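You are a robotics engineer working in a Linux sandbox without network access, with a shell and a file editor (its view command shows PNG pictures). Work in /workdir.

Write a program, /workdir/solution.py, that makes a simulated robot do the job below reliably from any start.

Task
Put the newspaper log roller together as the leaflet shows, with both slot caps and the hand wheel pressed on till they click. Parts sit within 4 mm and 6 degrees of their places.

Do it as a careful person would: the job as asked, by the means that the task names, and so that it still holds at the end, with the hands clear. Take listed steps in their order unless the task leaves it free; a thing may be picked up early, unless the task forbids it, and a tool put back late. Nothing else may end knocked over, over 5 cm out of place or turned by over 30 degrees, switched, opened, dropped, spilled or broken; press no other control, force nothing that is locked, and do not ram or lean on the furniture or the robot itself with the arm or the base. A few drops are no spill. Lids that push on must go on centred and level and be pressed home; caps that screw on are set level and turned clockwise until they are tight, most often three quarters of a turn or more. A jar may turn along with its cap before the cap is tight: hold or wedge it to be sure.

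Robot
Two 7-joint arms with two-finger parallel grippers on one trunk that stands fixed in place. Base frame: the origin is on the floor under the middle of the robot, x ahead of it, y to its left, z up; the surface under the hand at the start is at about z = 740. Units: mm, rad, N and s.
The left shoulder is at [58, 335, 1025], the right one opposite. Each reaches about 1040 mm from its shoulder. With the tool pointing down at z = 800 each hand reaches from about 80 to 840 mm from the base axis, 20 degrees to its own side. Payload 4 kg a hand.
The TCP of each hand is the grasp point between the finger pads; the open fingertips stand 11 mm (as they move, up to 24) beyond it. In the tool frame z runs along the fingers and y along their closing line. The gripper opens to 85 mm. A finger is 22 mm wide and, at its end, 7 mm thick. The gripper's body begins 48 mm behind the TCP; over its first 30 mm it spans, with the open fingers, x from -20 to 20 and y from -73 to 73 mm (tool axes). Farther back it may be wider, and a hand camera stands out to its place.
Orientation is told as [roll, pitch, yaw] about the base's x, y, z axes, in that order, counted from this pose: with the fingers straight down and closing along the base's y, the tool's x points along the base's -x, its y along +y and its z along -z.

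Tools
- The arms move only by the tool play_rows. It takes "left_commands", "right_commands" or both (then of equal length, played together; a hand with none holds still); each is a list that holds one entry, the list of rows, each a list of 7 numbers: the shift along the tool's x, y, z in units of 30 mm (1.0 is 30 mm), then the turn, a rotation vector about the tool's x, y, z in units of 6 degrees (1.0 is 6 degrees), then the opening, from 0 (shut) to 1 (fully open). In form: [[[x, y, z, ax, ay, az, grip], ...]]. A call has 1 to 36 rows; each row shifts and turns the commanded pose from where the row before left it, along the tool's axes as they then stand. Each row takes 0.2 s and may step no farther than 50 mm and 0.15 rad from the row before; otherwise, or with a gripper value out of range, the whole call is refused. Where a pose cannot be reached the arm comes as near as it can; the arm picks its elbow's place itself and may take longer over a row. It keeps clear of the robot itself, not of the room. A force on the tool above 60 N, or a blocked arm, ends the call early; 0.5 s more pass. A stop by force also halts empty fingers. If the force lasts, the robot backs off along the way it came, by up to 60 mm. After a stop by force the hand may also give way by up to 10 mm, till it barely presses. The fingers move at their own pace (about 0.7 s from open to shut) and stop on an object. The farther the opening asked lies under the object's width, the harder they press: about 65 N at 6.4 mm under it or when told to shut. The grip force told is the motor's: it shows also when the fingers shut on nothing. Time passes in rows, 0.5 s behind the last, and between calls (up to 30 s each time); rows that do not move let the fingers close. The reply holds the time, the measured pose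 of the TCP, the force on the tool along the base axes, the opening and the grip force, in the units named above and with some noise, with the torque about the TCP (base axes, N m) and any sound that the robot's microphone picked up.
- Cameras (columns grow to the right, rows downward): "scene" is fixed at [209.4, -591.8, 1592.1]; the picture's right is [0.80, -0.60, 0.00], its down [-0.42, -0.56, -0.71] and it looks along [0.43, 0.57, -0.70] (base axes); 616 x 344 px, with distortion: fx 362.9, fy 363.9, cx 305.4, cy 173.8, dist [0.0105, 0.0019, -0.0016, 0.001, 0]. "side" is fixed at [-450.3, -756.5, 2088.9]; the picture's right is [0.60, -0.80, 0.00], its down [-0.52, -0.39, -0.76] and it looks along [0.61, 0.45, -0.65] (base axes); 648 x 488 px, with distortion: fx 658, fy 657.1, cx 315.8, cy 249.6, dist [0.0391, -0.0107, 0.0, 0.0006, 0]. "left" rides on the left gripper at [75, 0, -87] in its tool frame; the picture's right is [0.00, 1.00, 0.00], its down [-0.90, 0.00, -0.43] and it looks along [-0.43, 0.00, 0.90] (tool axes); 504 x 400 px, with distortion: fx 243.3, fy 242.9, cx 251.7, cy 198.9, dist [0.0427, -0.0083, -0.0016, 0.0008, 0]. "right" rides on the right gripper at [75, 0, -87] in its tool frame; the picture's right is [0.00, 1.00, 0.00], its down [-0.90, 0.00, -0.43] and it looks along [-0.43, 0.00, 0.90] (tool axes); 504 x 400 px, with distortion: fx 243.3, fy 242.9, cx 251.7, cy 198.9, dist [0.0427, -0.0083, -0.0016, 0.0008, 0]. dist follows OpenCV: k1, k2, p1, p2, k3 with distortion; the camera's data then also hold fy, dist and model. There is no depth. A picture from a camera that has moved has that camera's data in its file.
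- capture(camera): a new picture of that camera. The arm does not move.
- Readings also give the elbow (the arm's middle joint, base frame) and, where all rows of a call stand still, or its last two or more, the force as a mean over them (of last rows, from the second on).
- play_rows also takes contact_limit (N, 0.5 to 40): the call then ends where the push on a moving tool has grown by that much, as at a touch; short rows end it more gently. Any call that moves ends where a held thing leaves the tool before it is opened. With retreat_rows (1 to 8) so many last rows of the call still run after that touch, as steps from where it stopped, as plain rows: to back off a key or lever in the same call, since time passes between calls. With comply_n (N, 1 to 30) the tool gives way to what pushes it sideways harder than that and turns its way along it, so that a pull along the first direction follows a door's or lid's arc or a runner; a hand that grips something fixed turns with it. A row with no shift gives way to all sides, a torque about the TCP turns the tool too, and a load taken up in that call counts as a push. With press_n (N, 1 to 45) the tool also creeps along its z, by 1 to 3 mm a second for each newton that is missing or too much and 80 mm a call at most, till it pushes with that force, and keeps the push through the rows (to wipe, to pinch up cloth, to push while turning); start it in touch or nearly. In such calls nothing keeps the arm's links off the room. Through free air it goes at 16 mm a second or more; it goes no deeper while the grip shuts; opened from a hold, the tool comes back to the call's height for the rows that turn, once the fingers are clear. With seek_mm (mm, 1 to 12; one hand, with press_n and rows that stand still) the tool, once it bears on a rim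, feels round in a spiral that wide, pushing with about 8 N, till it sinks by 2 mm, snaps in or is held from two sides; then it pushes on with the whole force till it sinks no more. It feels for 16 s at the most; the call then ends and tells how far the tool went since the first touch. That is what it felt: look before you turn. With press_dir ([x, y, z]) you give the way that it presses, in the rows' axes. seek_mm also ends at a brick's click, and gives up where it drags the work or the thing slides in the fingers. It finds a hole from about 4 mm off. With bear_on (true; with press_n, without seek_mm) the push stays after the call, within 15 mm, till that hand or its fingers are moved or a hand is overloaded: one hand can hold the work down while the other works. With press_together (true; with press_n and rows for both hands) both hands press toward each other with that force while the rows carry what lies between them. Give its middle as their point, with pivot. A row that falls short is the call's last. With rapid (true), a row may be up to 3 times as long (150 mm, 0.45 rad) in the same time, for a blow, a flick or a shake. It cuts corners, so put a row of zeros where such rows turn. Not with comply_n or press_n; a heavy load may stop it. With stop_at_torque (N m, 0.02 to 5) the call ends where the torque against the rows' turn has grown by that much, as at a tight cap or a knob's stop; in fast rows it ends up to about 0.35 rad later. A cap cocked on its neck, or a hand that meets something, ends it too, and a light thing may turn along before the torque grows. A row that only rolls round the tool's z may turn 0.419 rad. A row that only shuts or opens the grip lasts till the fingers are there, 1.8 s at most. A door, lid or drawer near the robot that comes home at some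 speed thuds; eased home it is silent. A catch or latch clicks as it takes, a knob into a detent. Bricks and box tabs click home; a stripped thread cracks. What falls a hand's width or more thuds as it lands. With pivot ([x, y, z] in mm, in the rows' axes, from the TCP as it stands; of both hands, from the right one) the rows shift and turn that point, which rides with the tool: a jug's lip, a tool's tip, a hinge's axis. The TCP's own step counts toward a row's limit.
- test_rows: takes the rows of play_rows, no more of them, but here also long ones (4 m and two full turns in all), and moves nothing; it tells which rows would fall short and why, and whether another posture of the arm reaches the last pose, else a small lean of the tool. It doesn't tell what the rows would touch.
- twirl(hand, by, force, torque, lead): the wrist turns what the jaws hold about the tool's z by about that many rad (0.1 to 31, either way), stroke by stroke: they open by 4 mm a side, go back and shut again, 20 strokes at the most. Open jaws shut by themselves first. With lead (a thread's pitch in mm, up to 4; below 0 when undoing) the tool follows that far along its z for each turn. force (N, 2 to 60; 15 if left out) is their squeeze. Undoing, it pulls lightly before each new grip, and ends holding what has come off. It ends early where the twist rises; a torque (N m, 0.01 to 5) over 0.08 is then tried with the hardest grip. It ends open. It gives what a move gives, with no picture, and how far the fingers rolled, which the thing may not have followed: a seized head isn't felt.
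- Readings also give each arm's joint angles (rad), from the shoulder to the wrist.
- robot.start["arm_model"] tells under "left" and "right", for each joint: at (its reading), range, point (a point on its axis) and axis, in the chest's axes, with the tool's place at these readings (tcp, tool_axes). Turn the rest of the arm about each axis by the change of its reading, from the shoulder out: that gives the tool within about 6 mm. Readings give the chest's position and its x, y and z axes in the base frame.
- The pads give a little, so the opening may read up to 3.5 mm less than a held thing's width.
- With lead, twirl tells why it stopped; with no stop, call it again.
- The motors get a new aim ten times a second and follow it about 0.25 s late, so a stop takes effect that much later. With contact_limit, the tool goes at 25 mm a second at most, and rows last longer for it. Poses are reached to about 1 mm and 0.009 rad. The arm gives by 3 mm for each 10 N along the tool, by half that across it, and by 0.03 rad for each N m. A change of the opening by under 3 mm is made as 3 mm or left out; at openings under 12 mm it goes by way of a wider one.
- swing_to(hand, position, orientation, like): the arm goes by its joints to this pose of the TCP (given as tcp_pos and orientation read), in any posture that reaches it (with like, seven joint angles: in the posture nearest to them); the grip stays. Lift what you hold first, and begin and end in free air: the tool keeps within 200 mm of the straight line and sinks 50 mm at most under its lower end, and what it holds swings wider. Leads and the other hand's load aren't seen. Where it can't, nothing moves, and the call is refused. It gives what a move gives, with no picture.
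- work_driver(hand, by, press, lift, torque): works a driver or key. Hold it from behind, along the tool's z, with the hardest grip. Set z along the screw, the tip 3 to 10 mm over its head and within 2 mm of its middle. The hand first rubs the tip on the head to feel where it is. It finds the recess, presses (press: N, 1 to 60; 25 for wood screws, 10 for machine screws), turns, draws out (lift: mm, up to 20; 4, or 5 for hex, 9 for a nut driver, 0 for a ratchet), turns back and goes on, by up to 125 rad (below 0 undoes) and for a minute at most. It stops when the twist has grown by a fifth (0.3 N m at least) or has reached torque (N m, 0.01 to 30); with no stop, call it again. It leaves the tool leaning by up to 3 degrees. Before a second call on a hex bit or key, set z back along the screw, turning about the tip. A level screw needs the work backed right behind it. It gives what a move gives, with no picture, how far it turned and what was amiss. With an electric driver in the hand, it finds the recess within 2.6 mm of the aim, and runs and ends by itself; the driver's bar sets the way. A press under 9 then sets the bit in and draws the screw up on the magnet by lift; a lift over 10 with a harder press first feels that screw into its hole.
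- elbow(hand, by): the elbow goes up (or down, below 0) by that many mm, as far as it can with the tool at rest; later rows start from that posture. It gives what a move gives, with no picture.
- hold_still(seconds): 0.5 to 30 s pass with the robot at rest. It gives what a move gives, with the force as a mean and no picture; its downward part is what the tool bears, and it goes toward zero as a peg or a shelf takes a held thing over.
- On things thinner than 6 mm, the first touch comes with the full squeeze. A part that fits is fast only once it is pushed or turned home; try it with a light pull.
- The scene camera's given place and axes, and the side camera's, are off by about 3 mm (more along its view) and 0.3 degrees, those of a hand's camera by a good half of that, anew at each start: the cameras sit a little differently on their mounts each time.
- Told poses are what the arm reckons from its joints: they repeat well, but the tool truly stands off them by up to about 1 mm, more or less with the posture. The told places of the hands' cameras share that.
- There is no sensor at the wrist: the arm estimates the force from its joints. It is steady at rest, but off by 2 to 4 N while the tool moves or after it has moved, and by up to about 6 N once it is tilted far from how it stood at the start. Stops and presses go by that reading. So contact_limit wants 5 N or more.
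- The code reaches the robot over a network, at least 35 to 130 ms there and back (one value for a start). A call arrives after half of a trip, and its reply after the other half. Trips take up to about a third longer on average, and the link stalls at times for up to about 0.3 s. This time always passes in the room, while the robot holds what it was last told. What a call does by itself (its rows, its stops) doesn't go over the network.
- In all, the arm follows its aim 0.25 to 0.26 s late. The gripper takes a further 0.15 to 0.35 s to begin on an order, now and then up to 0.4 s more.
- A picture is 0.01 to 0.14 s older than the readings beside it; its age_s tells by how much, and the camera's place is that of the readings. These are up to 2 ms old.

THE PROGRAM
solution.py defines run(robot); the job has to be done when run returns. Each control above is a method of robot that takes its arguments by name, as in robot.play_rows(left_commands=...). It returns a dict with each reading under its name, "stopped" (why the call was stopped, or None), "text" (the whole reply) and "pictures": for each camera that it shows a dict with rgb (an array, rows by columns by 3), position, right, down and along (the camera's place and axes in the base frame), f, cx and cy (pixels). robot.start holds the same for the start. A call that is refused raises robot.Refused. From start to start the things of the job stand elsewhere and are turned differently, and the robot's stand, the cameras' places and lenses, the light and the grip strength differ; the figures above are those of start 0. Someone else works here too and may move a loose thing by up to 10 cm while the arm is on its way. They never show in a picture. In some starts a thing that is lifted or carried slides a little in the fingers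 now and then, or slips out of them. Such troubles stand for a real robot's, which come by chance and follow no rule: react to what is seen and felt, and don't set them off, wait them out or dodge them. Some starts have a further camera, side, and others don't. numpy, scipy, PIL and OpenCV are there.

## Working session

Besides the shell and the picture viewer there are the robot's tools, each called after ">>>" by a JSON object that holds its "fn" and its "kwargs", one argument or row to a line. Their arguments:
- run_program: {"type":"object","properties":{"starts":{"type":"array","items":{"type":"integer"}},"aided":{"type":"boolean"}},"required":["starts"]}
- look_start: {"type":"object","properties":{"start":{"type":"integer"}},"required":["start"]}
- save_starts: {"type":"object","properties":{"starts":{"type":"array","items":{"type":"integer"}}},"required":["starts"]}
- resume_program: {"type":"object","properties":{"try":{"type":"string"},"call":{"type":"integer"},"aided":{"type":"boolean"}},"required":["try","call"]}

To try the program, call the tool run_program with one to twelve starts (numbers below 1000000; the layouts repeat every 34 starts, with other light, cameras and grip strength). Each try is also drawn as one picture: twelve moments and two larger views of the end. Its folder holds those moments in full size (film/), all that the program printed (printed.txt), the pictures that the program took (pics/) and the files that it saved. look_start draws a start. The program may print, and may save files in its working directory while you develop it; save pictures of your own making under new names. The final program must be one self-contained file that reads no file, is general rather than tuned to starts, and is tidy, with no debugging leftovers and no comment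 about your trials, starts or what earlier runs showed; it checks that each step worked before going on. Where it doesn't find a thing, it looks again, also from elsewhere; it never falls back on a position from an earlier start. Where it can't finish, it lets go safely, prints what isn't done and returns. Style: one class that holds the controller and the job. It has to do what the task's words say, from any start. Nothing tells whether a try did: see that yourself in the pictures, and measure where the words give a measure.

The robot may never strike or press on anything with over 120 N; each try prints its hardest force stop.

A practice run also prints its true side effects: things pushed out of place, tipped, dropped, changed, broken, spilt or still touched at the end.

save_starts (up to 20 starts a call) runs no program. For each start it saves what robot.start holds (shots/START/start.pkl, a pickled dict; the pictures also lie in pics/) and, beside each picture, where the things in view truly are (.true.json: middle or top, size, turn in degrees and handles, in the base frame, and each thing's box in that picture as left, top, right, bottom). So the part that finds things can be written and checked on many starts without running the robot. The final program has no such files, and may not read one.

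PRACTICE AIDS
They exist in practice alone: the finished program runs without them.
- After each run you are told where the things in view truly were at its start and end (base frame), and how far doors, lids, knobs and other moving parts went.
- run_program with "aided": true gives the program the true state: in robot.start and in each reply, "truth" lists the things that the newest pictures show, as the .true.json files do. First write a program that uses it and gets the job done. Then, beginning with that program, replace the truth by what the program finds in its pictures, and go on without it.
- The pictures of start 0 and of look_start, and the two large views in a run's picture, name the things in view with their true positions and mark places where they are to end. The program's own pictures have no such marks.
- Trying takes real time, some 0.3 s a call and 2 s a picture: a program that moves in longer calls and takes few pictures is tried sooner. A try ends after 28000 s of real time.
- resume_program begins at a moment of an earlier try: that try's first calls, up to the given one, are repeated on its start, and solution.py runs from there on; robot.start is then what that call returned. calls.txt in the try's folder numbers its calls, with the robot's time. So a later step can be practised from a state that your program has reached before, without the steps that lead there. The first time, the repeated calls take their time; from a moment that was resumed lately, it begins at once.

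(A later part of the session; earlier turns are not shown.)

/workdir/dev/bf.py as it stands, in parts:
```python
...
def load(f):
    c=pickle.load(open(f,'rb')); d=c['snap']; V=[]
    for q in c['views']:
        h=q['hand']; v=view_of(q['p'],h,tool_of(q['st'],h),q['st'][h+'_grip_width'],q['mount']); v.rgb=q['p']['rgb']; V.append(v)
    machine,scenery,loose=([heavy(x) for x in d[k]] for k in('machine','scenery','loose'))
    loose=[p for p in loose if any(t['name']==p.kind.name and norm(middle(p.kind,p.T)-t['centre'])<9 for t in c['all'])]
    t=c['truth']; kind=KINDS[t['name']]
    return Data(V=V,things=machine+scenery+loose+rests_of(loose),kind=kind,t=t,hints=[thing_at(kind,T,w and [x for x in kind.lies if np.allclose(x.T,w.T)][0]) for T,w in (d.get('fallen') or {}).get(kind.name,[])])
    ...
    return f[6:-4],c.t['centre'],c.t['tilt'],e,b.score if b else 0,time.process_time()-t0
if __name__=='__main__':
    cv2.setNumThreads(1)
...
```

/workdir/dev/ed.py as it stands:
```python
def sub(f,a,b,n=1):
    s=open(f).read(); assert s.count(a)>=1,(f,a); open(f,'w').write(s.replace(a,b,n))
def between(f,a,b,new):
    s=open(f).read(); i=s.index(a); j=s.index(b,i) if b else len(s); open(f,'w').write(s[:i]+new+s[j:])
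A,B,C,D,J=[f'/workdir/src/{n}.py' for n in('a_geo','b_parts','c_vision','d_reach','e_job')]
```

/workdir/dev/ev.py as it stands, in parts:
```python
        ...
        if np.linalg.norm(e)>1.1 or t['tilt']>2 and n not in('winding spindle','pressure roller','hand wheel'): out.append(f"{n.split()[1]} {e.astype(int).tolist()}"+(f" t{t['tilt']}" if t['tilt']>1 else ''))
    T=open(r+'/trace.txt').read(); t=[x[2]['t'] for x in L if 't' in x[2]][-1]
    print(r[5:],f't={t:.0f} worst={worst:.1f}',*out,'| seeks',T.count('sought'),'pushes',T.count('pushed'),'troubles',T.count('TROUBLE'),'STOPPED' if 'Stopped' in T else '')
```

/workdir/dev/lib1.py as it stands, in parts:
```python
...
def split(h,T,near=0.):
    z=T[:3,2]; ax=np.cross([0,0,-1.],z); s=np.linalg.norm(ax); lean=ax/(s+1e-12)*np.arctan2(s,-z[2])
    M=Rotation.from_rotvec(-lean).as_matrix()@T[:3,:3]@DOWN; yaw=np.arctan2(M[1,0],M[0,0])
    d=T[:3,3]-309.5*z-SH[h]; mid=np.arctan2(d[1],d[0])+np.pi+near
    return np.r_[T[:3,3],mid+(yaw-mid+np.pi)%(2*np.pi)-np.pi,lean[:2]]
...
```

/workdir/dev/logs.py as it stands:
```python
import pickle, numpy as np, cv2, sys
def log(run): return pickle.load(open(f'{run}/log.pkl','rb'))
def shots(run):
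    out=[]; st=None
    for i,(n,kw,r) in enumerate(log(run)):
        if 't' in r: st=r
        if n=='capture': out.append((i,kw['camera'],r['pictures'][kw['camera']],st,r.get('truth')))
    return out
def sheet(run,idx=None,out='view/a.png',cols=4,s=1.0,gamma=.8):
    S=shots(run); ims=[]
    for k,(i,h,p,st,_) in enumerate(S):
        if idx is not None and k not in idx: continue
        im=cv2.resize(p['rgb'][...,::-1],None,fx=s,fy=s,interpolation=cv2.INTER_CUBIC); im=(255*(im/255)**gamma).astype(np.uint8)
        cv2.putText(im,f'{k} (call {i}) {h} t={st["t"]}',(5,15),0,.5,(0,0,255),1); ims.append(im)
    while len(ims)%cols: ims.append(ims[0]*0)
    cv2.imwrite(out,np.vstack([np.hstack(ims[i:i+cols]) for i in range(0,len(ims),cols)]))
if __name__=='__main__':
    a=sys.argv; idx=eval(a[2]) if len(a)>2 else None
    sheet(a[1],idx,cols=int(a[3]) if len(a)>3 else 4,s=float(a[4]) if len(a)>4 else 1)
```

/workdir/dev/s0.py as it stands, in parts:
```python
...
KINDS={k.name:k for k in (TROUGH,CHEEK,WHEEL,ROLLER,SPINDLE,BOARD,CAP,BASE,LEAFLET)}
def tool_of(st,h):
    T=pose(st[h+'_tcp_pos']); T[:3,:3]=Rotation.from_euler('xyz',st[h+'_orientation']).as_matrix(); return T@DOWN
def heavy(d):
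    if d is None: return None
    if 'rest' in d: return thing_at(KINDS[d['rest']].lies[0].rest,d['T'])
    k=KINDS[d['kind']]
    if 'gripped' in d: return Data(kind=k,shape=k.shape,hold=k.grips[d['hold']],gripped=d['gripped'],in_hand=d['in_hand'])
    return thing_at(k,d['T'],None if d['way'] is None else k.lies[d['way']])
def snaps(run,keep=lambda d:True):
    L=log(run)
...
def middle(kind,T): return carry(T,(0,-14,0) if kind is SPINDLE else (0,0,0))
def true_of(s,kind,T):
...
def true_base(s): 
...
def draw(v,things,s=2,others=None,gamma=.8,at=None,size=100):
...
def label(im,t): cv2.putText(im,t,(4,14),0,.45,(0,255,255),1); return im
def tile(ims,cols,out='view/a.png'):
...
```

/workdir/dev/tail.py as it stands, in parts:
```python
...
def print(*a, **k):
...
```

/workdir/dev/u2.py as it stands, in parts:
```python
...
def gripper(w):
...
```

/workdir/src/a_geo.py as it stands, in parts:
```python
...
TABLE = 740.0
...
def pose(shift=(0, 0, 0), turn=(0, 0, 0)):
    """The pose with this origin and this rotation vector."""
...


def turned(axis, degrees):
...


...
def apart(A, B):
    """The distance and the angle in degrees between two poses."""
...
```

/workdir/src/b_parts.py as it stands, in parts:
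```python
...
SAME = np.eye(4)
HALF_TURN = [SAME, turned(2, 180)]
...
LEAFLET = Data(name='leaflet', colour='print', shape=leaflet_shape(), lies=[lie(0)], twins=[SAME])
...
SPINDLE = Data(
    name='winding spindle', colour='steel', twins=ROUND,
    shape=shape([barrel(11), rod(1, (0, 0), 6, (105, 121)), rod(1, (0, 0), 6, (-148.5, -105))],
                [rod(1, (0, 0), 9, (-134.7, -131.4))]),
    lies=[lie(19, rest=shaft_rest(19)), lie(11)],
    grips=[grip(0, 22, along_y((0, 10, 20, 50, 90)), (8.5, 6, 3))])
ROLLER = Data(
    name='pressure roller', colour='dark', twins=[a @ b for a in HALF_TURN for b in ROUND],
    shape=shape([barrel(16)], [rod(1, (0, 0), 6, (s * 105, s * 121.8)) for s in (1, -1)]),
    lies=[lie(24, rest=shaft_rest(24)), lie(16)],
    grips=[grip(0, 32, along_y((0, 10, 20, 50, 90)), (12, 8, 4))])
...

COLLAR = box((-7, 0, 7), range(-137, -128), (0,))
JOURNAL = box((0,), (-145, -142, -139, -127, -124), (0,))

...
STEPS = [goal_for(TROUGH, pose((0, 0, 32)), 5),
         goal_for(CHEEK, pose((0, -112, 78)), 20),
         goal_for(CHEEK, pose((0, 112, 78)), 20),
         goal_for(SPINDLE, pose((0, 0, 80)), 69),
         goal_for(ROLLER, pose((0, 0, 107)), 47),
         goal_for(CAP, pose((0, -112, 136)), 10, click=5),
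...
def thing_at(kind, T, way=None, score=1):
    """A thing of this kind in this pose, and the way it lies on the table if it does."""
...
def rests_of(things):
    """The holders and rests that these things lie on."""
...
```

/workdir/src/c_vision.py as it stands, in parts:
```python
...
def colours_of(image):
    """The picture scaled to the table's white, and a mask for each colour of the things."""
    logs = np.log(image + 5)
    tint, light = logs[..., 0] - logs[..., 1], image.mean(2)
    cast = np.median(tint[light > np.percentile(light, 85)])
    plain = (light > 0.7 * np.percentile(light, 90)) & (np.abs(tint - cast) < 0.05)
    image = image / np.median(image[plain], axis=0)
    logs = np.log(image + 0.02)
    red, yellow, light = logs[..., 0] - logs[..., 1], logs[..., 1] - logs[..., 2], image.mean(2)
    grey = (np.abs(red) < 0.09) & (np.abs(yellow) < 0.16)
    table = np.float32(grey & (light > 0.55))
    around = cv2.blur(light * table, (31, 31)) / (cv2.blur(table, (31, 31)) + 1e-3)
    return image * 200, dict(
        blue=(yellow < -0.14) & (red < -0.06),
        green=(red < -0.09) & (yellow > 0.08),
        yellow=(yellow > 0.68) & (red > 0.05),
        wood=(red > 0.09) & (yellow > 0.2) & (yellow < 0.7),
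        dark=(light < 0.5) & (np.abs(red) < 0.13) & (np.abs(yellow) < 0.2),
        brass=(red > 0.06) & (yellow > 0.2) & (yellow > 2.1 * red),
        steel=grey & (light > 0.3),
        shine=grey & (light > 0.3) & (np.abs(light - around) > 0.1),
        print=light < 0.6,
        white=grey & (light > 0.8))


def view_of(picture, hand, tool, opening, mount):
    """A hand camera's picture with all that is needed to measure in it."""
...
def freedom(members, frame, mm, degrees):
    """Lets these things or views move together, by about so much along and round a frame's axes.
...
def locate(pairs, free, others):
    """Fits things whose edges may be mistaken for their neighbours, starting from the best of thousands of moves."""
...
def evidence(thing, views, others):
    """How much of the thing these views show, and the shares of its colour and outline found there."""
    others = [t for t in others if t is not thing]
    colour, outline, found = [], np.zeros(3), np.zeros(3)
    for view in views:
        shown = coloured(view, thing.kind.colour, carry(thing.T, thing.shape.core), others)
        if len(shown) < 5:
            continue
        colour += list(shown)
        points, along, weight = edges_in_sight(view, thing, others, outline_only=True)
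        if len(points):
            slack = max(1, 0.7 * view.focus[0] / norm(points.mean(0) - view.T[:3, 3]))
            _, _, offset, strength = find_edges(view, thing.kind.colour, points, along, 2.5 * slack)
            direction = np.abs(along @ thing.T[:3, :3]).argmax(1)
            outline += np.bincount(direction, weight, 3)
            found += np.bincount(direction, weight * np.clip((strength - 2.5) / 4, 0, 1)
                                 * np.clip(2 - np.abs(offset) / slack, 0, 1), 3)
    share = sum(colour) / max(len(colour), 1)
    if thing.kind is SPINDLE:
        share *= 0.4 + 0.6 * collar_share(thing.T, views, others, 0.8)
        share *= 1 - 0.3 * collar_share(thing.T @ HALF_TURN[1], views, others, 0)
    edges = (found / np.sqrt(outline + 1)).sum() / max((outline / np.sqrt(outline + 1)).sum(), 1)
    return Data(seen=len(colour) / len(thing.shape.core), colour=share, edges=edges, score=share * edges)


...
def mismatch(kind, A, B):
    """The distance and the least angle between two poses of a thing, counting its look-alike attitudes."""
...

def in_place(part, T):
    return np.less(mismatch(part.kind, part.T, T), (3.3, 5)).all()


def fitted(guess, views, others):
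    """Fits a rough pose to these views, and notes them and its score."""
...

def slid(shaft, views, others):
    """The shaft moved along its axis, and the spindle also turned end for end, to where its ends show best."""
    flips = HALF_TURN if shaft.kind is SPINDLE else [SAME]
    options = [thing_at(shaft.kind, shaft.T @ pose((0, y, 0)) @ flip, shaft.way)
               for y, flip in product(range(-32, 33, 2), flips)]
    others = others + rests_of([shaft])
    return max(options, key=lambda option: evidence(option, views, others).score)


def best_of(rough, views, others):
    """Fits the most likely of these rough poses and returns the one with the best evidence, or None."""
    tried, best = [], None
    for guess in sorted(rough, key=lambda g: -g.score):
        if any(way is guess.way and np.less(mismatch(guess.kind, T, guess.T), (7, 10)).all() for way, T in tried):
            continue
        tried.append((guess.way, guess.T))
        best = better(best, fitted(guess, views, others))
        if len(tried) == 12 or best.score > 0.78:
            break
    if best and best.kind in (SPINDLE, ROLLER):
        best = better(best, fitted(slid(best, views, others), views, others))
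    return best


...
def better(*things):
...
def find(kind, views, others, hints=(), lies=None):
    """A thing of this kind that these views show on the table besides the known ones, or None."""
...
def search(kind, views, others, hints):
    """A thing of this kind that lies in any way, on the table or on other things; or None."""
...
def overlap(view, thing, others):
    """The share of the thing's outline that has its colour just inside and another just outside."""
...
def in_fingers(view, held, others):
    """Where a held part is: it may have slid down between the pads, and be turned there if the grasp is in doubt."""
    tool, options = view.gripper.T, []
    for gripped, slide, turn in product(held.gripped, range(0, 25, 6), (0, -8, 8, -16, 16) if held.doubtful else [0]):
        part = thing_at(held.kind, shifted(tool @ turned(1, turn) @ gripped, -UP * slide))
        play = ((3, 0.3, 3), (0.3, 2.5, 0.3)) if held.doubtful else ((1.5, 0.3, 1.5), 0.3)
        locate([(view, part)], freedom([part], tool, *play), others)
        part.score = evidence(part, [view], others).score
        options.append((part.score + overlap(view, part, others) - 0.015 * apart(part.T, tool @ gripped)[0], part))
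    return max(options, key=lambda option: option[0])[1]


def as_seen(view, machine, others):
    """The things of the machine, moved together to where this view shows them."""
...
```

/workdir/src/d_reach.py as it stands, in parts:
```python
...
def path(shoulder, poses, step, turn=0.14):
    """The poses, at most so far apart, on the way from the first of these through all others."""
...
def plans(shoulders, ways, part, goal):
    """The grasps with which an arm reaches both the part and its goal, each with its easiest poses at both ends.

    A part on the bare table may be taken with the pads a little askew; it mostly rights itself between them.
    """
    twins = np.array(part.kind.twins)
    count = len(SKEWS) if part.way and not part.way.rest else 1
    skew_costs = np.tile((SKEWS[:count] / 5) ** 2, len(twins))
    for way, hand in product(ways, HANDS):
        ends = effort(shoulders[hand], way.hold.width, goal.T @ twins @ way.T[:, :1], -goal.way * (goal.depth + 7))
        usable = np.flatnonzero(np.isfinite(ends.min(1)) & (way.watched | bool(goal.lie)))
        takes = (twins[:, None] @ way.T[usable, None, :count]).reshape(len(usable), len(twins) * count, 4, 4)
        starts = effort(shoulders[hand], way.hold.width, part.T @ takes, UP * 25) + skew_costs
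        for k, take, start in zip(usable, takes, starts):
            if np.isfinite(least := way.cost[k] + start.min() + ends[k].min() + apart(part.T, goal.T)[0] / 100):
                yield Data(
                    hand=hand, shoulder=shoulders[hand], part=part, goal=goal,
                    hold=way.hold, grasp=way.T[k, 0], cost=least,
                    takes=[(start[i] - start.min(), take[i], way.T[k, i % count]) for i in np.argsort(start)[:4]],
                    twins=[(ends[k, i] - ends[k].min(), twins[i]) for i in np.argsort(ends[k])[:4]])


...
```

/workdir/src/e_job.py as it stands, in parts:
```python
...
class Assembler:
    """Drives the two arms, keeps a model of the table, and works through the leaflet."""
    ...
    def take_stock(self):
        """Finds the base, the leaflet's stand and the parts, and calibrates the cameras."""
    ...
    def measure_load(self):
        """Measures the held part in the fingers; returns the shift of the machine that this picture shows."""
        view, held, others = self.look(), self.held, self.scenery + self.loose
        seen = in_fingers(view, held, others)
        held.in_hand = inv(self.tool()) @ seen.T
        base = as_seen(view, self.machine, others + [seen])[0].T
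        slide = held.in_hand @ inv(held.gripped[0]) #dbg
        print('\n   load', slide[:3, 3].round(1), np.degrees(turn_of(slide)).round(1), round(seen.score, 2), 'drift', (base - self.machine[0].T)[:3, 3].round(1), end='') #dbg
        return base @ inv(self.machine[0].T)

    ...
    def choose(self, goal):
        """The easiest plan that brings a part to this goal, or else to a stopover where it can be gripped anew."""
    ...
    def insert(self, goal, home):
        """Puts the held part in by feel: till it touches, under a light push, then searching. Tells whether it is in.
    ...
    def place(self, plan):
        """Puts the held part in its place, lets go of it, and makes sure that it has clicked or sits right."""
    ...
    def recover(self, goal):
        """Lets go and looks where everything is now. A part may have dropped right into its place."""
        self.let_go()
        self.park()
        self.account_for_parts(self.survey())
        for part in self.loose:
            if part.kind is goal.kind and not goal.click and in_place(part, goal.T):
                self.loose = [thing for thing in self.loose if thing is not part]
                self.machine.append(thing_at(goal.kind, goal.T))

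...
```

```bash
cd /workdir && python3 - <<'E'
import sys; sys.path.insert(0,'dev')
from ed import *
between(C,"def slid(","def best_of(",'''def slid(shaft, views, others, flips=(SAME,)):
    """The shaft moved along its axis, and in the best of these attitudes, to where its ends show best."""
    options = [thing_at(shaft.kind, shaft.T @ pose((0, y, 0)) @ flip, shaft.way)
               for y, flip in product(range(-32, 33, 2), flips)]
    others = others + rests_of([shaft])
    return max(options, key=lambda option: evidence(option, views, others).score - apart(option.T, shaft.T)[0] / 1000)


''')
sub(C,"""    if best and best.kind in (SPINDLE, ROLLER):
        best = better(best, fitted(slid(best, views, others), views, others))
""","""    if best and best.kind in SHAFTS:
        best = better(best, fitted(slid(best, views, others, HALF_TURN), views, others))
""")
sub(B,"\nCOLLAR = box","\nSHAFTS = (SPINDLE, ROLLER)\nCOLLAR = box")
sub(C,"""    return max(options, key=lambda option: option[0])[1]


def as_seen""","""    part = max(options, key=lambda option: option[0])[1]
    if held.doubtful and held.kind in SHAFTS:
        part = slid(part, [view], others)
        locate([(view, part)], freedom([part], tool, *play), others)
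    return part


def as_seen""")
sub(C,"""    tool, options = view.gripper.T, []
""","""    tool, options = view.gripper.T, []
    play = ((3, 0.3, 3), (0.3, 2.5, 0.3)) if held.doubtful else ((1.5, 0.3, 1.5), 0.3)
""")
sub(C,"""        play = ((3, 0.3, 3), (0.3, 2.5, 0.3)) if held.doubtful else ((1.5, 0.3, 1.5), 0.3)
        locate""","""        locate""")
sub(C,"""        part.score = evidence(part, [view], others).score
        options.append((part.score + overlap(view, part, others) - 0.015 * apart(part.T, tool @ gripped)[0], part))
""","""        merit = evidence(part, [view], others).score + overlap(view, part, others)
        options.append((merit - 0.015 * apart(part.T, tool @ gripped)[0], part))
""")
sub(J,"round(seen.score, 2), 'drift'","round(evidence(seen, [view], others).score, 2), 'drift'")
sub(C,'''def in_place(part, T):
    return np.less(mismatch(part.kind, part.T, T), (3.3, 5)).all()
''','''def in_place(part, T, slack=3.3):
    return np.less(mismatch(part.kind, part.T, T), (slack, 5)).all()
''')
sub(J,'''        """Lets go and looks where everything is now. A part may have dropped right into its place."""
''','''        """Lets go and looks where everything is now.

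        A part may have dropped right into its place. A shaft that is near it can only lie in both slots.
        """
''')
sub(J,"            if part.kind is goal.kind and not goal.click and in_place(part, goal.T):","            if part.kind is goal.kind and not goal.click and in_place(part, goal.T, 20 if part.kind in SHAFTS else 3.3):")
E
cat > dev/f7.py <<'E'
# sits_right and in-hand measurement of the shafts, against the truth
from s0 import *
import multiprocessing as mp
def one(r):
  out=[]
  try: S=list(snaps(r,lambda d:d['by']=='close_up' and d['machine'][-1].get('kind')==SPINDLE.name or d['by']=='measure_load' and d['held']['kind'] in(SPINDLE.name,ROLLER.name))); D=pickle.load(open(r+'/snap.pkl','rb'))
  except Exception as e: return []
  for s in S:
    others=s.scenery+s.loose
    if s.by=='close_up':
        if D[s.n-1]['by']!='measure_load': continue
        *_,seen=machine=as_seen(s.view,s.machine,others); wanted=seen.T; locate([(s.view,seen)],freedom([seen],None,1.5,1.5),machine+others)
        t=true_of(s,SPINDLE,wanted); out.append('S%s:%.0f/%.2f'%(r[5:8]+r[14:],norm(t['centre']-true_base(s)-(0,-14,80)) if t else -1,evidence(seen,[s.view],machine+others).score*in_place(seen,wanted)))
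    else:
        e=[]
        for s.held.doubtful in (False,True):
            p=in_fingers(s.view,s.held,others); t=true_of(s,p.kind,p.T); e.append(norm(middle(p.kind,p.T)-t['centre']-(as_seen(s.view,s.machine,others+[p])[0].T[:3,3]-true_base(s))) if t else -1)
        out.append(f"H{r[5:8]+r[14:]}:{s.call}{p.kind.name[-7]}:{e[0]:.0f}/{e[1]:.0f}" if max(e)>2.6 else 'ok')
  return out
cv2.setNumThreads(1)
R=sum(mp.Pool(2).map(one,sorted(r for a in sys.argv[1:] for r in glob.glob(f'runs/{a}*')),1),[])
print(*[r for r in R if r[0]=='S']); print(*[r for r in R if r[0]=='H'],R.count('ok'),'ok')
E
export OMP_NUM_THREADS=1 OPENBLAS_NUM_THREADS=1; time python3 dev/f7.py 023 026 027 028
```

```text
S02324:2/0.87 S02326:1/0.83 S02327:1/0.84 S02328:1/0.89 S02329:1/0.78 S02331:1/0.81 S02332:1/0.79 S02333:1/0.88 S02634:1/0.76 S02635:1/0.80 S02636:0/0.86 S02638:1/0.80 S02643:1/0.84 S02644:1/0.80 S02649:0/0.78 S02651:1/0.79 S02739:0/0.82 S02742:2/0.81 S02745:1/0.76 S02764:1/0.86 S02847:1/0.75 S02848:47/0.00 S02848:26/0.34 S02850:27/0.49 S02853:2/0.79 S02854:1/0.80
H02324:265 :6/2 H02324:267 :8/2 H02324:269 :8/1 H02328:148s:3/2 H02332:119 :4/1 H02643:103s:3/1 H02651:184 :6/2 H02651:186 :5/3 H02739:230s:3/2 H02742:307 :5/3 H02742:309 :5/2 H02745:164 :2/3 H02745:166 :2/6 H02764:166 :3/3 H02847:402 :5/5 H02847:404 :3/1 H02847:406 :3/1 H02848:254s:45/39 H02848:256s:45/46 H02848:258s:45/59 H02848:260s:44/38 H02848:320s:27/27 H02848:322s:27/27 H02848:324s:27/27 H02848:407 :3/2 H02850:596s:26/27 H02850:598s:27/27 H02850:600s:28/28 H02850:602s:27/27 H02854:316 :1/5 95 ok
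real	0m46.124s
user	1m26.512s
sys	0m1.856s
```

```bash
cd /workdir && python3 - <<'E'
import sys; sys.path.insert(0,'dev')
from ed import *
sub(C,"share *= 1 - 0.3 * collar_share","share *= 1 - 0.5 * collar_share")
E
grep -B1 'no way' runs/028_start48/trace.txt runs/028_start50/trace.txt | grep found | sed 's/.*found//' | grep -o "('\(wheel\|indle\)[^)]*)" | xargs -d'\n'; cat > dev/p2.py <<'E'
# the planner, offline, on the state at the first survey picture after a given "no way" trouble
from s0 import *
def state(r,call):
    s=next(snaps(r,lambda d:d['call']>call and d['by']=='survey')); A=Assembler(Data(start=log(r)[0][2])); A.machine,A.scenery,A.loose,A.fallen=s.machine,s.scenery,s.loose,s.fallen
    step=STEPS[len(A.machine)-1]; base=A.machine[0].T; return A,Data(**{**vars(step),'T':base@step.T,'way':base[:3,:3]@step.way})
if __name__=='__main__':
  for r in sorted(r for a in sys.argv[1:] for r in glob.glob(f'runs/{a}*')):
    T=open(r+'/trace.txt').read().split('\n')
    for a,b in zip(T,T[1:]):
        if 'no way' in a:
            try: A,goal=state(r,int(b.split()[-1]))
            except (StopIteration,FileNotFoundError): continue
            p=[p for p in A.loose if p.kind is goal.kind][0]; t0=time.process_time()
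            try: plan=A.choose(goal); res=f'{plan.hand} cost {plan.cost:.1f} open {plan.opening} stop {bool(plan.goal.lie)}'
            except RuntimeError as e: res='NO WAY'
            print(r[5:],b.split()[-1],p.kind.name,(p.T[:3,3]-A.machine[0].T[:3,3]).round(),p.T[:3,1].round(2),p.way and [w is p.way for w in p.kind.lies].index(True),res,round(time.process_time()-t0,1))
E
python3 dev/p2.py 024 025 027 028
```

```text
('wheel', [641.0, -179.0, 756.0], 1, 0.36) ('wheel', [646.0, -185.0, 756.0], 1, 0.38) ('wheel', [646.0, -185.0, 756.0], 1, 0.34) ('wheel', [646.0, -183.0, 756.0], 1, 0.56) ('wheel', [647.0, -183.0, 756.0], 1, 0.53) ('wheel', [646.0, -185.0, 756.0], 1, 0.34) ('wheel', [629.0, -394.0, 772.0], 0, 0.92) ('indle', [856.0, 124.0, 763.0], None, 0.55) ('wheel', [629.0, -395.0, 772.0], 0, 0.92) ('indle', [848.0, 126.0, 759.0], None, 0.39)
025_start21 325 pressure roller [220.   5.  13.] [ 0. -1.  0.] None NO WAY 6.6
025_start21 352 pressure roller [223.   3.  10.] [ 0. -1. -0.] None NO WAY 6.9
025_start22 446 feed board [-159.  167.    2.] [ 0.3 -1.  -0. ] None NO WAY 0.6
028_start48 648 hand wheel [   0. -181.   16.] [-0.  0.  1.] 1 NO WAY 4.5
028_start48 932 hand wheel [   5. -187.   16.] [-0. -0.  1.] 1 NO WAY 4.0
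028_start48 969 hand wheel [   6. -187.   16.] [-0.  0.  1.] 1 NO WAY 4.1
028_start48 995 hand wheel [   5. -185.   16.] [-0.  0.  1.] 1 NO WAY 3.9
028_start48 1022 hand wheel [   6. -185.   16.] [-0.  0.  1.] 1 NO WAY 3.8
028_start48 1059 hand wheel [   6. -187.   16.] [-0. -0.  1.] 1 NO WAY 3.7
028_start50 486 winding spindle [216. 123.  23.] [0.1 1.  0. ] None NO WAY 5.8
028_start50 522 winding spindle [207. 125.  19.] [0. 1. 0.] None NO WAY 5.3
```

```bash
cd /workdir && python3 - <<'E'
import sys; sys.path.insert(0,'dev')
from ed import *
sub(D,"for i in np.argsort(start)[:4]],","for i in np.argsort(start)[:30]],")
E
rm cases/028_start48_[5-9]_spindle.pkl cases/028_start50_1[2-9]_spindle.pkl cases/027_start46_[2-4]_cap.pkl; export OMP_NUM_THREADS=1 OPENBLAS_NUM_THREADS=1; python3 dev/p2.py 025 028 & python3 dev/bf.py; wait
```

```text
025_start21 325 pressure roller [220.   5.  13.] [ 0. -1.  0.] None NO WAY 4.3
025_start21 352 pressure roller [223.   3.  10.] [ 0. -1. -0.] None NO WAY 4.3
025_start22 446 feed board [-159.  167.    2.] [ 0.3 -1.  -0. ] None NO WAY 0.5
028_start48 648 hand wheel [   0. -181.   16.] [-0.  0.  1.] 1 right cost 13.1 open 70 stop True 9.7
028_start48 932 hand wheel [   5. -187.   16.] [-0. -0.  1.] 1 right cost 5.7 open 78 stop True 9.0
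028_start48 969 hand wheel [   6. -187.   16.] [-0.  0.  1.] 1 right cost 5.7 open 64 stop True 9.3
028_start48 995 hand wheel [   5. -185.   16.] [-0.  0.  1.] 1 right cost 6.2 open 78 stop True 9.5
028_start48 1022 hand wheel [   6. -185.   16.] [-0.  0.  1.] 1 right cost 13.9 open 70 stop True 10.3
028_start48 1059 hand wheel [   6. -187.   16.] [-0. -0.  1.] 1 right cost 5.8 open 78 stop True 8.5
028_start50 486 winding spindle [216. 123.  23.] [0.1 1.  0. ] None NO WAY 5.1
028_start50 522 winding spindle [207. 125.  19.] [0. 1. 0.] None NO WAY 4.1
027_start39_4_cap [587.0, -70.0, 758.0] t27 err 10 score 0.70 cpu 2.6
027_start46_2_cheek [667.0, 137.0, 781.0] t72 err 14 score 0.35 cpu 8.7
027_start46_3_cheek [667.0, 137.0, 781.0] t72 err 17 score 0.31 cpu 9.3
027_start46_4_cheek [667.0, 137.0, 781.0] t72 err 6 score 0.40 cpu 7.2
028_start48_11_wheel [648.0, -192.0, 761.0] t168 err 11 score 0.56 cpu 4.5
028_start48_12_wheel [646.0, -184.0, 756.0] t180 err 1 score 0.41 cpu 11.1
028_start48_8_wheel [640.0, -177.0, 756.0] t180 err 10 score 0.37 cpu 9.2
028_start50_14_wheel [641.0, -211.0, 761.0] t167 err 7 score 0.39 cpu 7.3
028_start50_16_wheel [636.0, -196.0, 756.0] t180 err 2 score 0.40 cpu 7.2
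028_start50_19_wheel [640.0, -197.0, 756.0] t180 err 2 score 0.38 cpu 6.9
028_start50_5_spindle [725.0, -27.0, 781.0] t105 err 14 score 0.51 cpu 23.8
028_start53_6_spindle [554.0, -8.0, 751.0] t90 err 11 score 0.67 cpu 15.7
028_start54_3_spindle [483.0, 2.0, 751.0] t90 err 14 score 0.66 cpu 13.8
124 ok 116 cpu 4.8
```

```bash
cd /workdir && cat > /tmp/m.py <<'E'
import sys; sys.path.insert(0,'dev')
from s0 import *
ims=[]
for r,lo in (('028_start48',900),('025_start7',555),('025_start19',430)):
    S=list(snaps('runs/'+r,lambda d:d['call']>=lo and d['call']<lo+70 and d['by']=='close_up' and d['loose'] and d['loose'][-1].get('kind')=='hand wheel'))[:4]; s=S[0]; V=[q.view for q in S]
    p=s.loose[-1]; things=s.machine+s.scenery; b=search(p.kind,V,things,[thing_at(p.kind,p.T,p.way)])
    print(r,b.T[:3,3],[(round(float(e.colour),2),round(float(e.edges),2)) for v in V for e in [evidence(b,[v],things)]])
    for v in V[1:3]:
        ims.append(draw(v,[b],s=3,others=things,at=b.T[:3,3],size=50)); v.rgb=np.where(v.colours['yellow'][...,None],np.uint8([255,0,255]),v.rgb); ims.append(draw(v,[],s=3,at=b.T[:3,3],size=50))
tile(ims,4)
E
python3 /tmp/m.py
```

```text
028_start48 [ 646.  -185.2  756. ] [(0.99, 0.67), (0.66, 0.58), (0.82, 0.41), (0.96, 0.54)]
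025_start7 [ 694.8 -425.6  756. ] [(1.0, 0.81), (0.5, 0.57), (0.91, 0.76), (0.97, 0.79)]
025_start19 [ 685.5 -259.   763.7] [(1.0, 0.8), (0.61, 0.68), (0.85, 0.61), (1.0, 0.87)]
```

View /workdir/view/a.png

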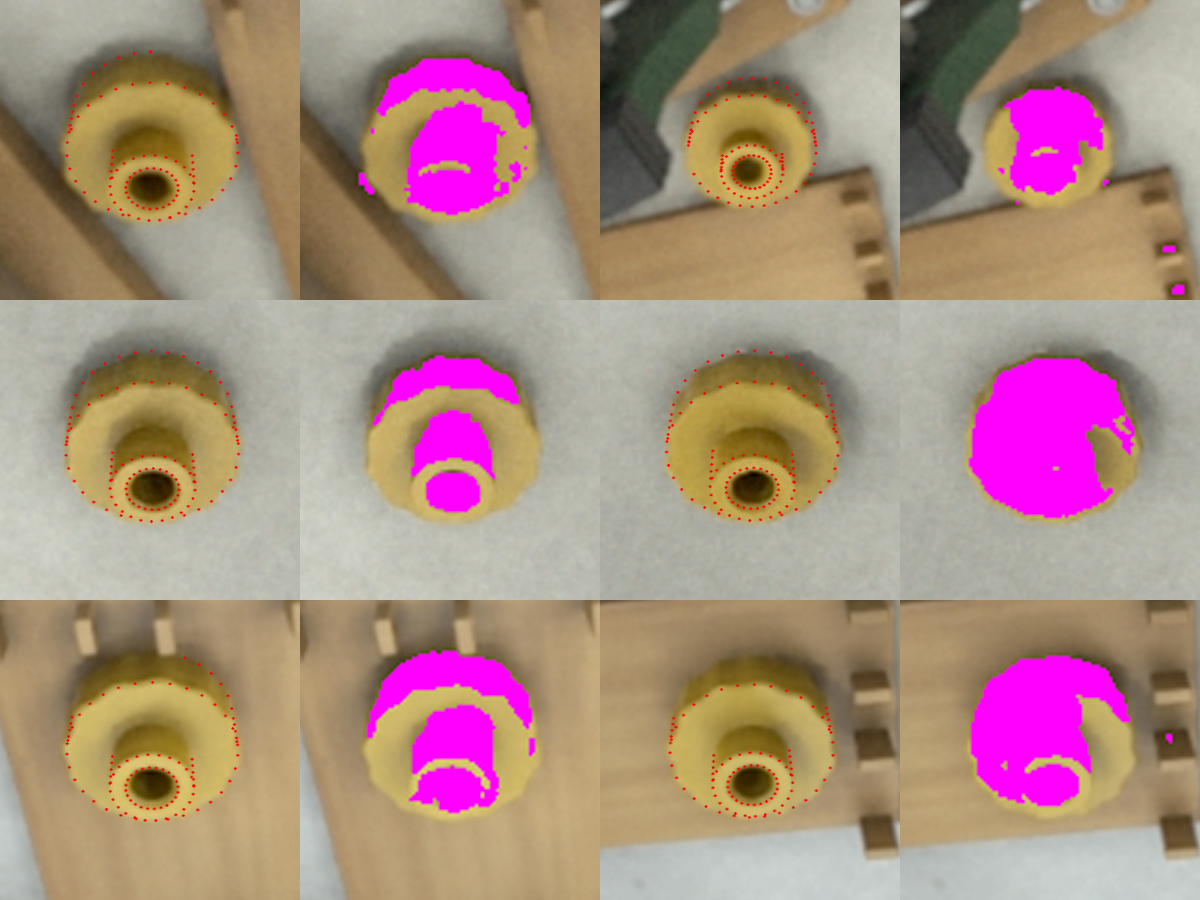

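```bash
cd /workdir && python3 - <<'E'
import sys; sys.path.insert(0,'dev')
from ed import *
sub(C,"yellow=(yellow > 0.68) & (red > 0.05),","yellow=(red > 0.05) & (yellow > 0.45) & (yellow > 2.4 * red),")
E
python3 /tmp/m.py | sed 's/np.float64//g'
cat > dev/mks.py <<'E'
# keeps the first survey of each run in a small file
from s0 import *
import os
os.makedirs('firsts',exist_ok=True)
for r in sorted(r for a in sys.argv[1:] for r in glob.glob(f'runs/{a}*')):
    try: L=log(r); D=pickle.load(open(r+'/snap.pkl','rb'))[:10]
    except Exception as e: continue
    if len(D)<10: continue
    pickle.dump(dict(start={a:b for a,b in L[0][2].items() if a!='pictures'},truth=list({(t['name'],tuple(t['centre'])):t for d in D for t in L[d['call']][2].get('truth') or []}.values()),
      views=[dict(p=L[d['call']][2]['pictures'][d['hand']],hand=d['hand'],st={a:b for a,b in next(x[2] for x in L[d['call']::-1] if 't' in x[2]).items() if a not in('pictures','truth','arm_model')}) for d in D]),open(f'firsts/{r[5:]}.pkl','wb'))
E
cat > dev/bs.py <<'E'
# take_stock offline on the first surveys
from s0 import *
import s0,multiprocessing as mp,builtins
s0.print=lambda *a,**k:None
def one(f):
    c=pickle.load(open(f,'rb')); V=[view_of(q['p'],q['hand'],tool_of(q['st'],q['hand']),q['st'][q['hand']+'_grip_width'],SAME) for q in c['views']]
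    A=Assembler(Data(start=c['start'])); A.unwind=lambda:None; A.survey=lambda:V; A.find_fallen=lambda *a:None; A.account_for_parts=A.find_parts; t0=time.process_time(); A.take_stock(); out=[]; sc={}
    for t in c['truth']:
        if t['name'] in KINDS and t['name']!='leaflet':
            e,s=min([(norm(middle(p.kind,p.T)-t['centre']),p.score) for p in A.loose if p.kind.name==t['name']] or [(999,0)]); sc[t['name'][-5:]]=min(s,sc.get(t['name'][-5:],1))
            if e>7 or s<.42: out.append('%s %.0f %.2f'%(t['name'],e,s))
    return f[7:-4],out+['no leaflet']*(not A.scenery),sc,time.process_time()-t0
cv2.setNumThreads(1)
R=mp.Pool(2).map(one,sorted(f for a in (sys.argv[1:] or ['']) for f in glob.glob(f'firsts/*{a}*')),1)
for r in R:
    if r[1]: print(r[0],*r[1])
print(len(R),'cpu %.0f'%np.mean([r[3] for r in R]),{k:'%.2f/%.2f'%(min(r[2].get(k,1) for r in R),np.median([r[2].get(k,1) for r in R])) for k in R[0][2]})
E
python3 dev/mks.py 020 021 023 024 025 026 027 028; export OMP_NUM_THREADS=1 OPENBLAS_NUM_THREADS=1; time python3 dev/bs.py
```

```text
028_start48 [ 645.8 -184.5  756. ] [(1.0, 0.61), (1.0, 0.79), (0.99, 0.74), (0.98, 0.49)]
025_start7 [ 694.4 -425.8  756. ] [(1.0, 0.74), (1.0, 0.88), (0.99, 0.87), (0.99, 0.83)]
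025_start19 [ 685.5 -259.1  763.7] [(1.0, 0.82), (1.0, 0.87), (0.99, 0.88), (1.0, 0.88)]
Still running in the background as job /tmp/bash_jobs.1000/47487591a968 (pid 3379).
```

```bash
cat /tmp/bash_jobs.1000/47487591a968/stdout /tmp/bash_jobs.1000/47487591a968/stderr | tail -22; cd /workdir
```

```text
028_start48 [ 645.8 -184.5  756. ] [(1.0, 0.61), (1.0, 0.79), (0.99, 0.74), (0.98, 0.49)]
025_start7 [ 694.4 -425.8  756. ] [(1.0, 0.74), (1.0, 0.88), (0.99, 0.87), (0.99, 0.83)]
025_start19 [ 685.5 -259.1  763.7] [(1.0, 0.82), (1.0, 0.87), (0.99, 0.88), (1.0, 0.88)]
021_start25 no leaflet
024_start22 no leaflet
025_start21 winding spindle 3 0.42 no leaflet
025_start22 no leaflet
026_start34 no leaflet
027_start45 no leaflet
028_start52 no leaflet
42 cpu 34 {'cheek': '0.53/0.78', 'rough': '0.55/0.79', 'board': '0.63/0.90', 'indle': '0.42/0.61', 'oller': '0.60/0.76', 't cap': '0.67/0.84', 'wheel': '0.77/0.85'}

real	12m37.960s
user	24m23.127s
sys	0m2.168s
```

```bash
cd /workdir && cat > /tmp/m.py <<'E'
import sys; sys.path.insert(0,'dev')
from s0 import *
ims=[]
for f in sorted(glob.glob('firsts/*')):
    r='runs/'+f[7:-4]; D=pickle.load(open(r+'/snap.pkl','rb')); d=D[min(12,len(D)-1)]; c=pickle.load(open(f,'rb'))
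    L=[x for x in d['scenery'] if x.get('kind')=='leaflet']; t=[t for t in c['truth'] if t['name']=='leaflet']
    if not L or f[7:-4] in '021_start25 024_start22 025_start21 026_start34 027_start45 028_start52':
        print(f[7:-4],'in run:',L and L[0]['T'][:3,3].round(),'truth',t and (t[0]['centre'],t[0]['yaw']),'base',d['machine'][0]['T'][:2,3].round())
        if len(ims)<6 and '025_start22' not in f: ims.append(label(np.ascontiguousarray(c['views'][2]['p']['rgb'][:300,:,::-1]),f[7:-4]))
tile(ims,3)
E
python3 /tmp/m.py
```

```text
021_start25 in run: [] truth ([922.0, -238.0, 873.0], -87.0) base [640. -99.]
024_start22 in run: [] truth ([887.0, -101.0, 873.0], -74.0) base [642.   1.]
025_start21 in run: [] truth ([938.0, -110.0, 873.0], -93.0) base [642.   1.]
025_start22 in run: [] truth ([887.0, -101.0, 873.0], -74.0) base [641.   1.]
026_start34 in run: [] truth ([895.0, -99.0, 873.0], -94.0) base [641.   2.]
027_start45 in run: [] truth ([922.0, 0.0, 873.0], -100.0) base [641.  51.]
028_start52 in run: [] truth ([941.0, -56.0, 873.0], -86.0) base [640. -99.]
```

View /workdir/view/a.png

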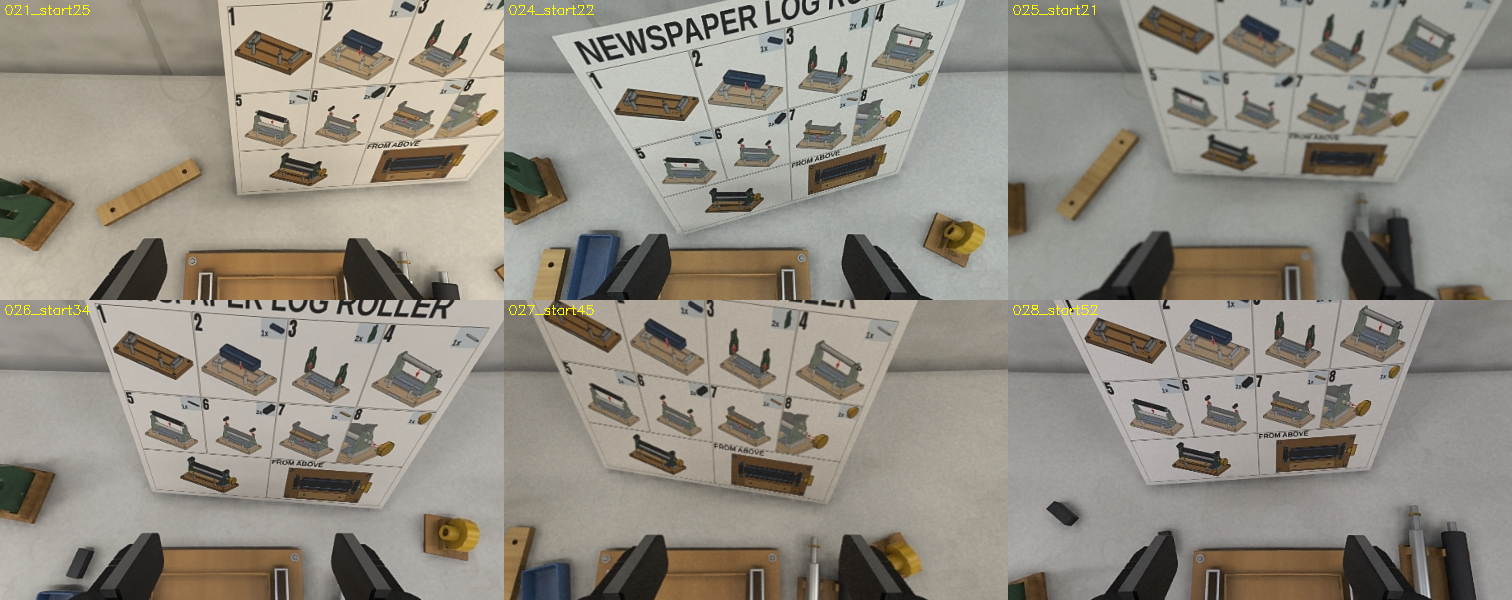

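```bash
cd /workdir && cat > dev/bl2.py <<'E'
# the leaflet's stand on the first surveys
from s0 import *
import s0,multiprocessing as mp,os
def views(f):
    c=pickle.load(open(f,'rb')); D=pickle.load(open('runs/'+f[7:-4]+'/snap.pkl','rb'))[10]
    V=[view_of(q['p'],q['hand'],tool_of(q['st'],q['hand']),q['st'][q['hand']+'_grip_width'],D['mounts'][q['hand']]) for q in c['views']]
    for v,q in zip(V,c['views']): v.rgb=q['p']['rgb']
    return V,[heavy(D['machine'][0])],[t for t in c['truth'] if t['name']=='leaflet'][0]
def one(f):
    V,M,t=views(f); s0.LIKELY=0; t0=time.process_time()
    b=s0.find(LEAFLET,V,M); true=thing_at(LEAFLET,pose((*t['centre'][:2],TABLE))@turned(2,t['yaw']+90),LEAFLET.lies[0]); g=fitted(thing_at(LEAFLET,true.T,true.way),V,M); e=evidence(g,V,M)
    return '%s:%s %.2f|%.0f %.2f c%.2f e%.2f'%(f[15:-4],b and '%.0f'%apart(b.T,true.T)[0],b.score if b else 0,apart(g.T,true.T)[0],g.score,e.colour,e.edges)
if __name__=='__main__':
    cv2.setNumThreads(1); print(*mp.Pool(2).map(one,sorted(f for a in (sys.argv[1:] or ['']) for f in glob.glob(f'firsts/*{a}*')),1),sep='   ')
E
export OMP_NUM_THREADS=1 OPENBLAS_NUM_THREADS=1; python3 dev/bl2.py 025 026 start45 start52; cat > /tmp/m.py <<'E'
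import sys; sys.path.insert(0,'dev')
from bl2 import *
ims=[]
for f in ('026_start34','028_start52'):
    V,M,t=views(f'firsts/{f}.pkl'); true=thing_at(LEAFLET,pose((*t['centre'][:2],TABLE))@turned(2,t['yaw']+90),LEAFLET.lies[0])
    for k in (1,2,7): ims.append(draw(V[k],[true],s=1)[:300])
tile(ims,3)
E
python3 /tmp/m.py
```

```text
t19:2 0.32|1 0.30 c0.88 e0.37   t21:4 0.23|2 0.33 c0.92 e0.39   t22:2 0.23|1 0.31 c0.90 e0.37   t3:2 0.42|2 0.41 c0.95 e0.46   t7:2 0.43|1 0.41 c0.92 e0.47   t34:2 0.29|1 0.40 c0.96 e0.44   t35:1 0.32|1 0.33 c0.94 e0.36   t36:3 0.36|2 0.32 c0.93 e0.37   t38:3 0.32|2 0.45 c0.96 e0.49   t43:2 0.37|2 0.34 c0.92 e0.39   t44:0 0.33|1 0.35 c0.86 e0.44   t49:2 0.36|2 0.35 c0.92 e0.41   t51:0 0.42|0 0.42 c0.95 e0.47   t45:2 0.29|1 0.45 c0.96 e0.49   t52:5 0.25|1 0.35 c0.94 e0.40
```

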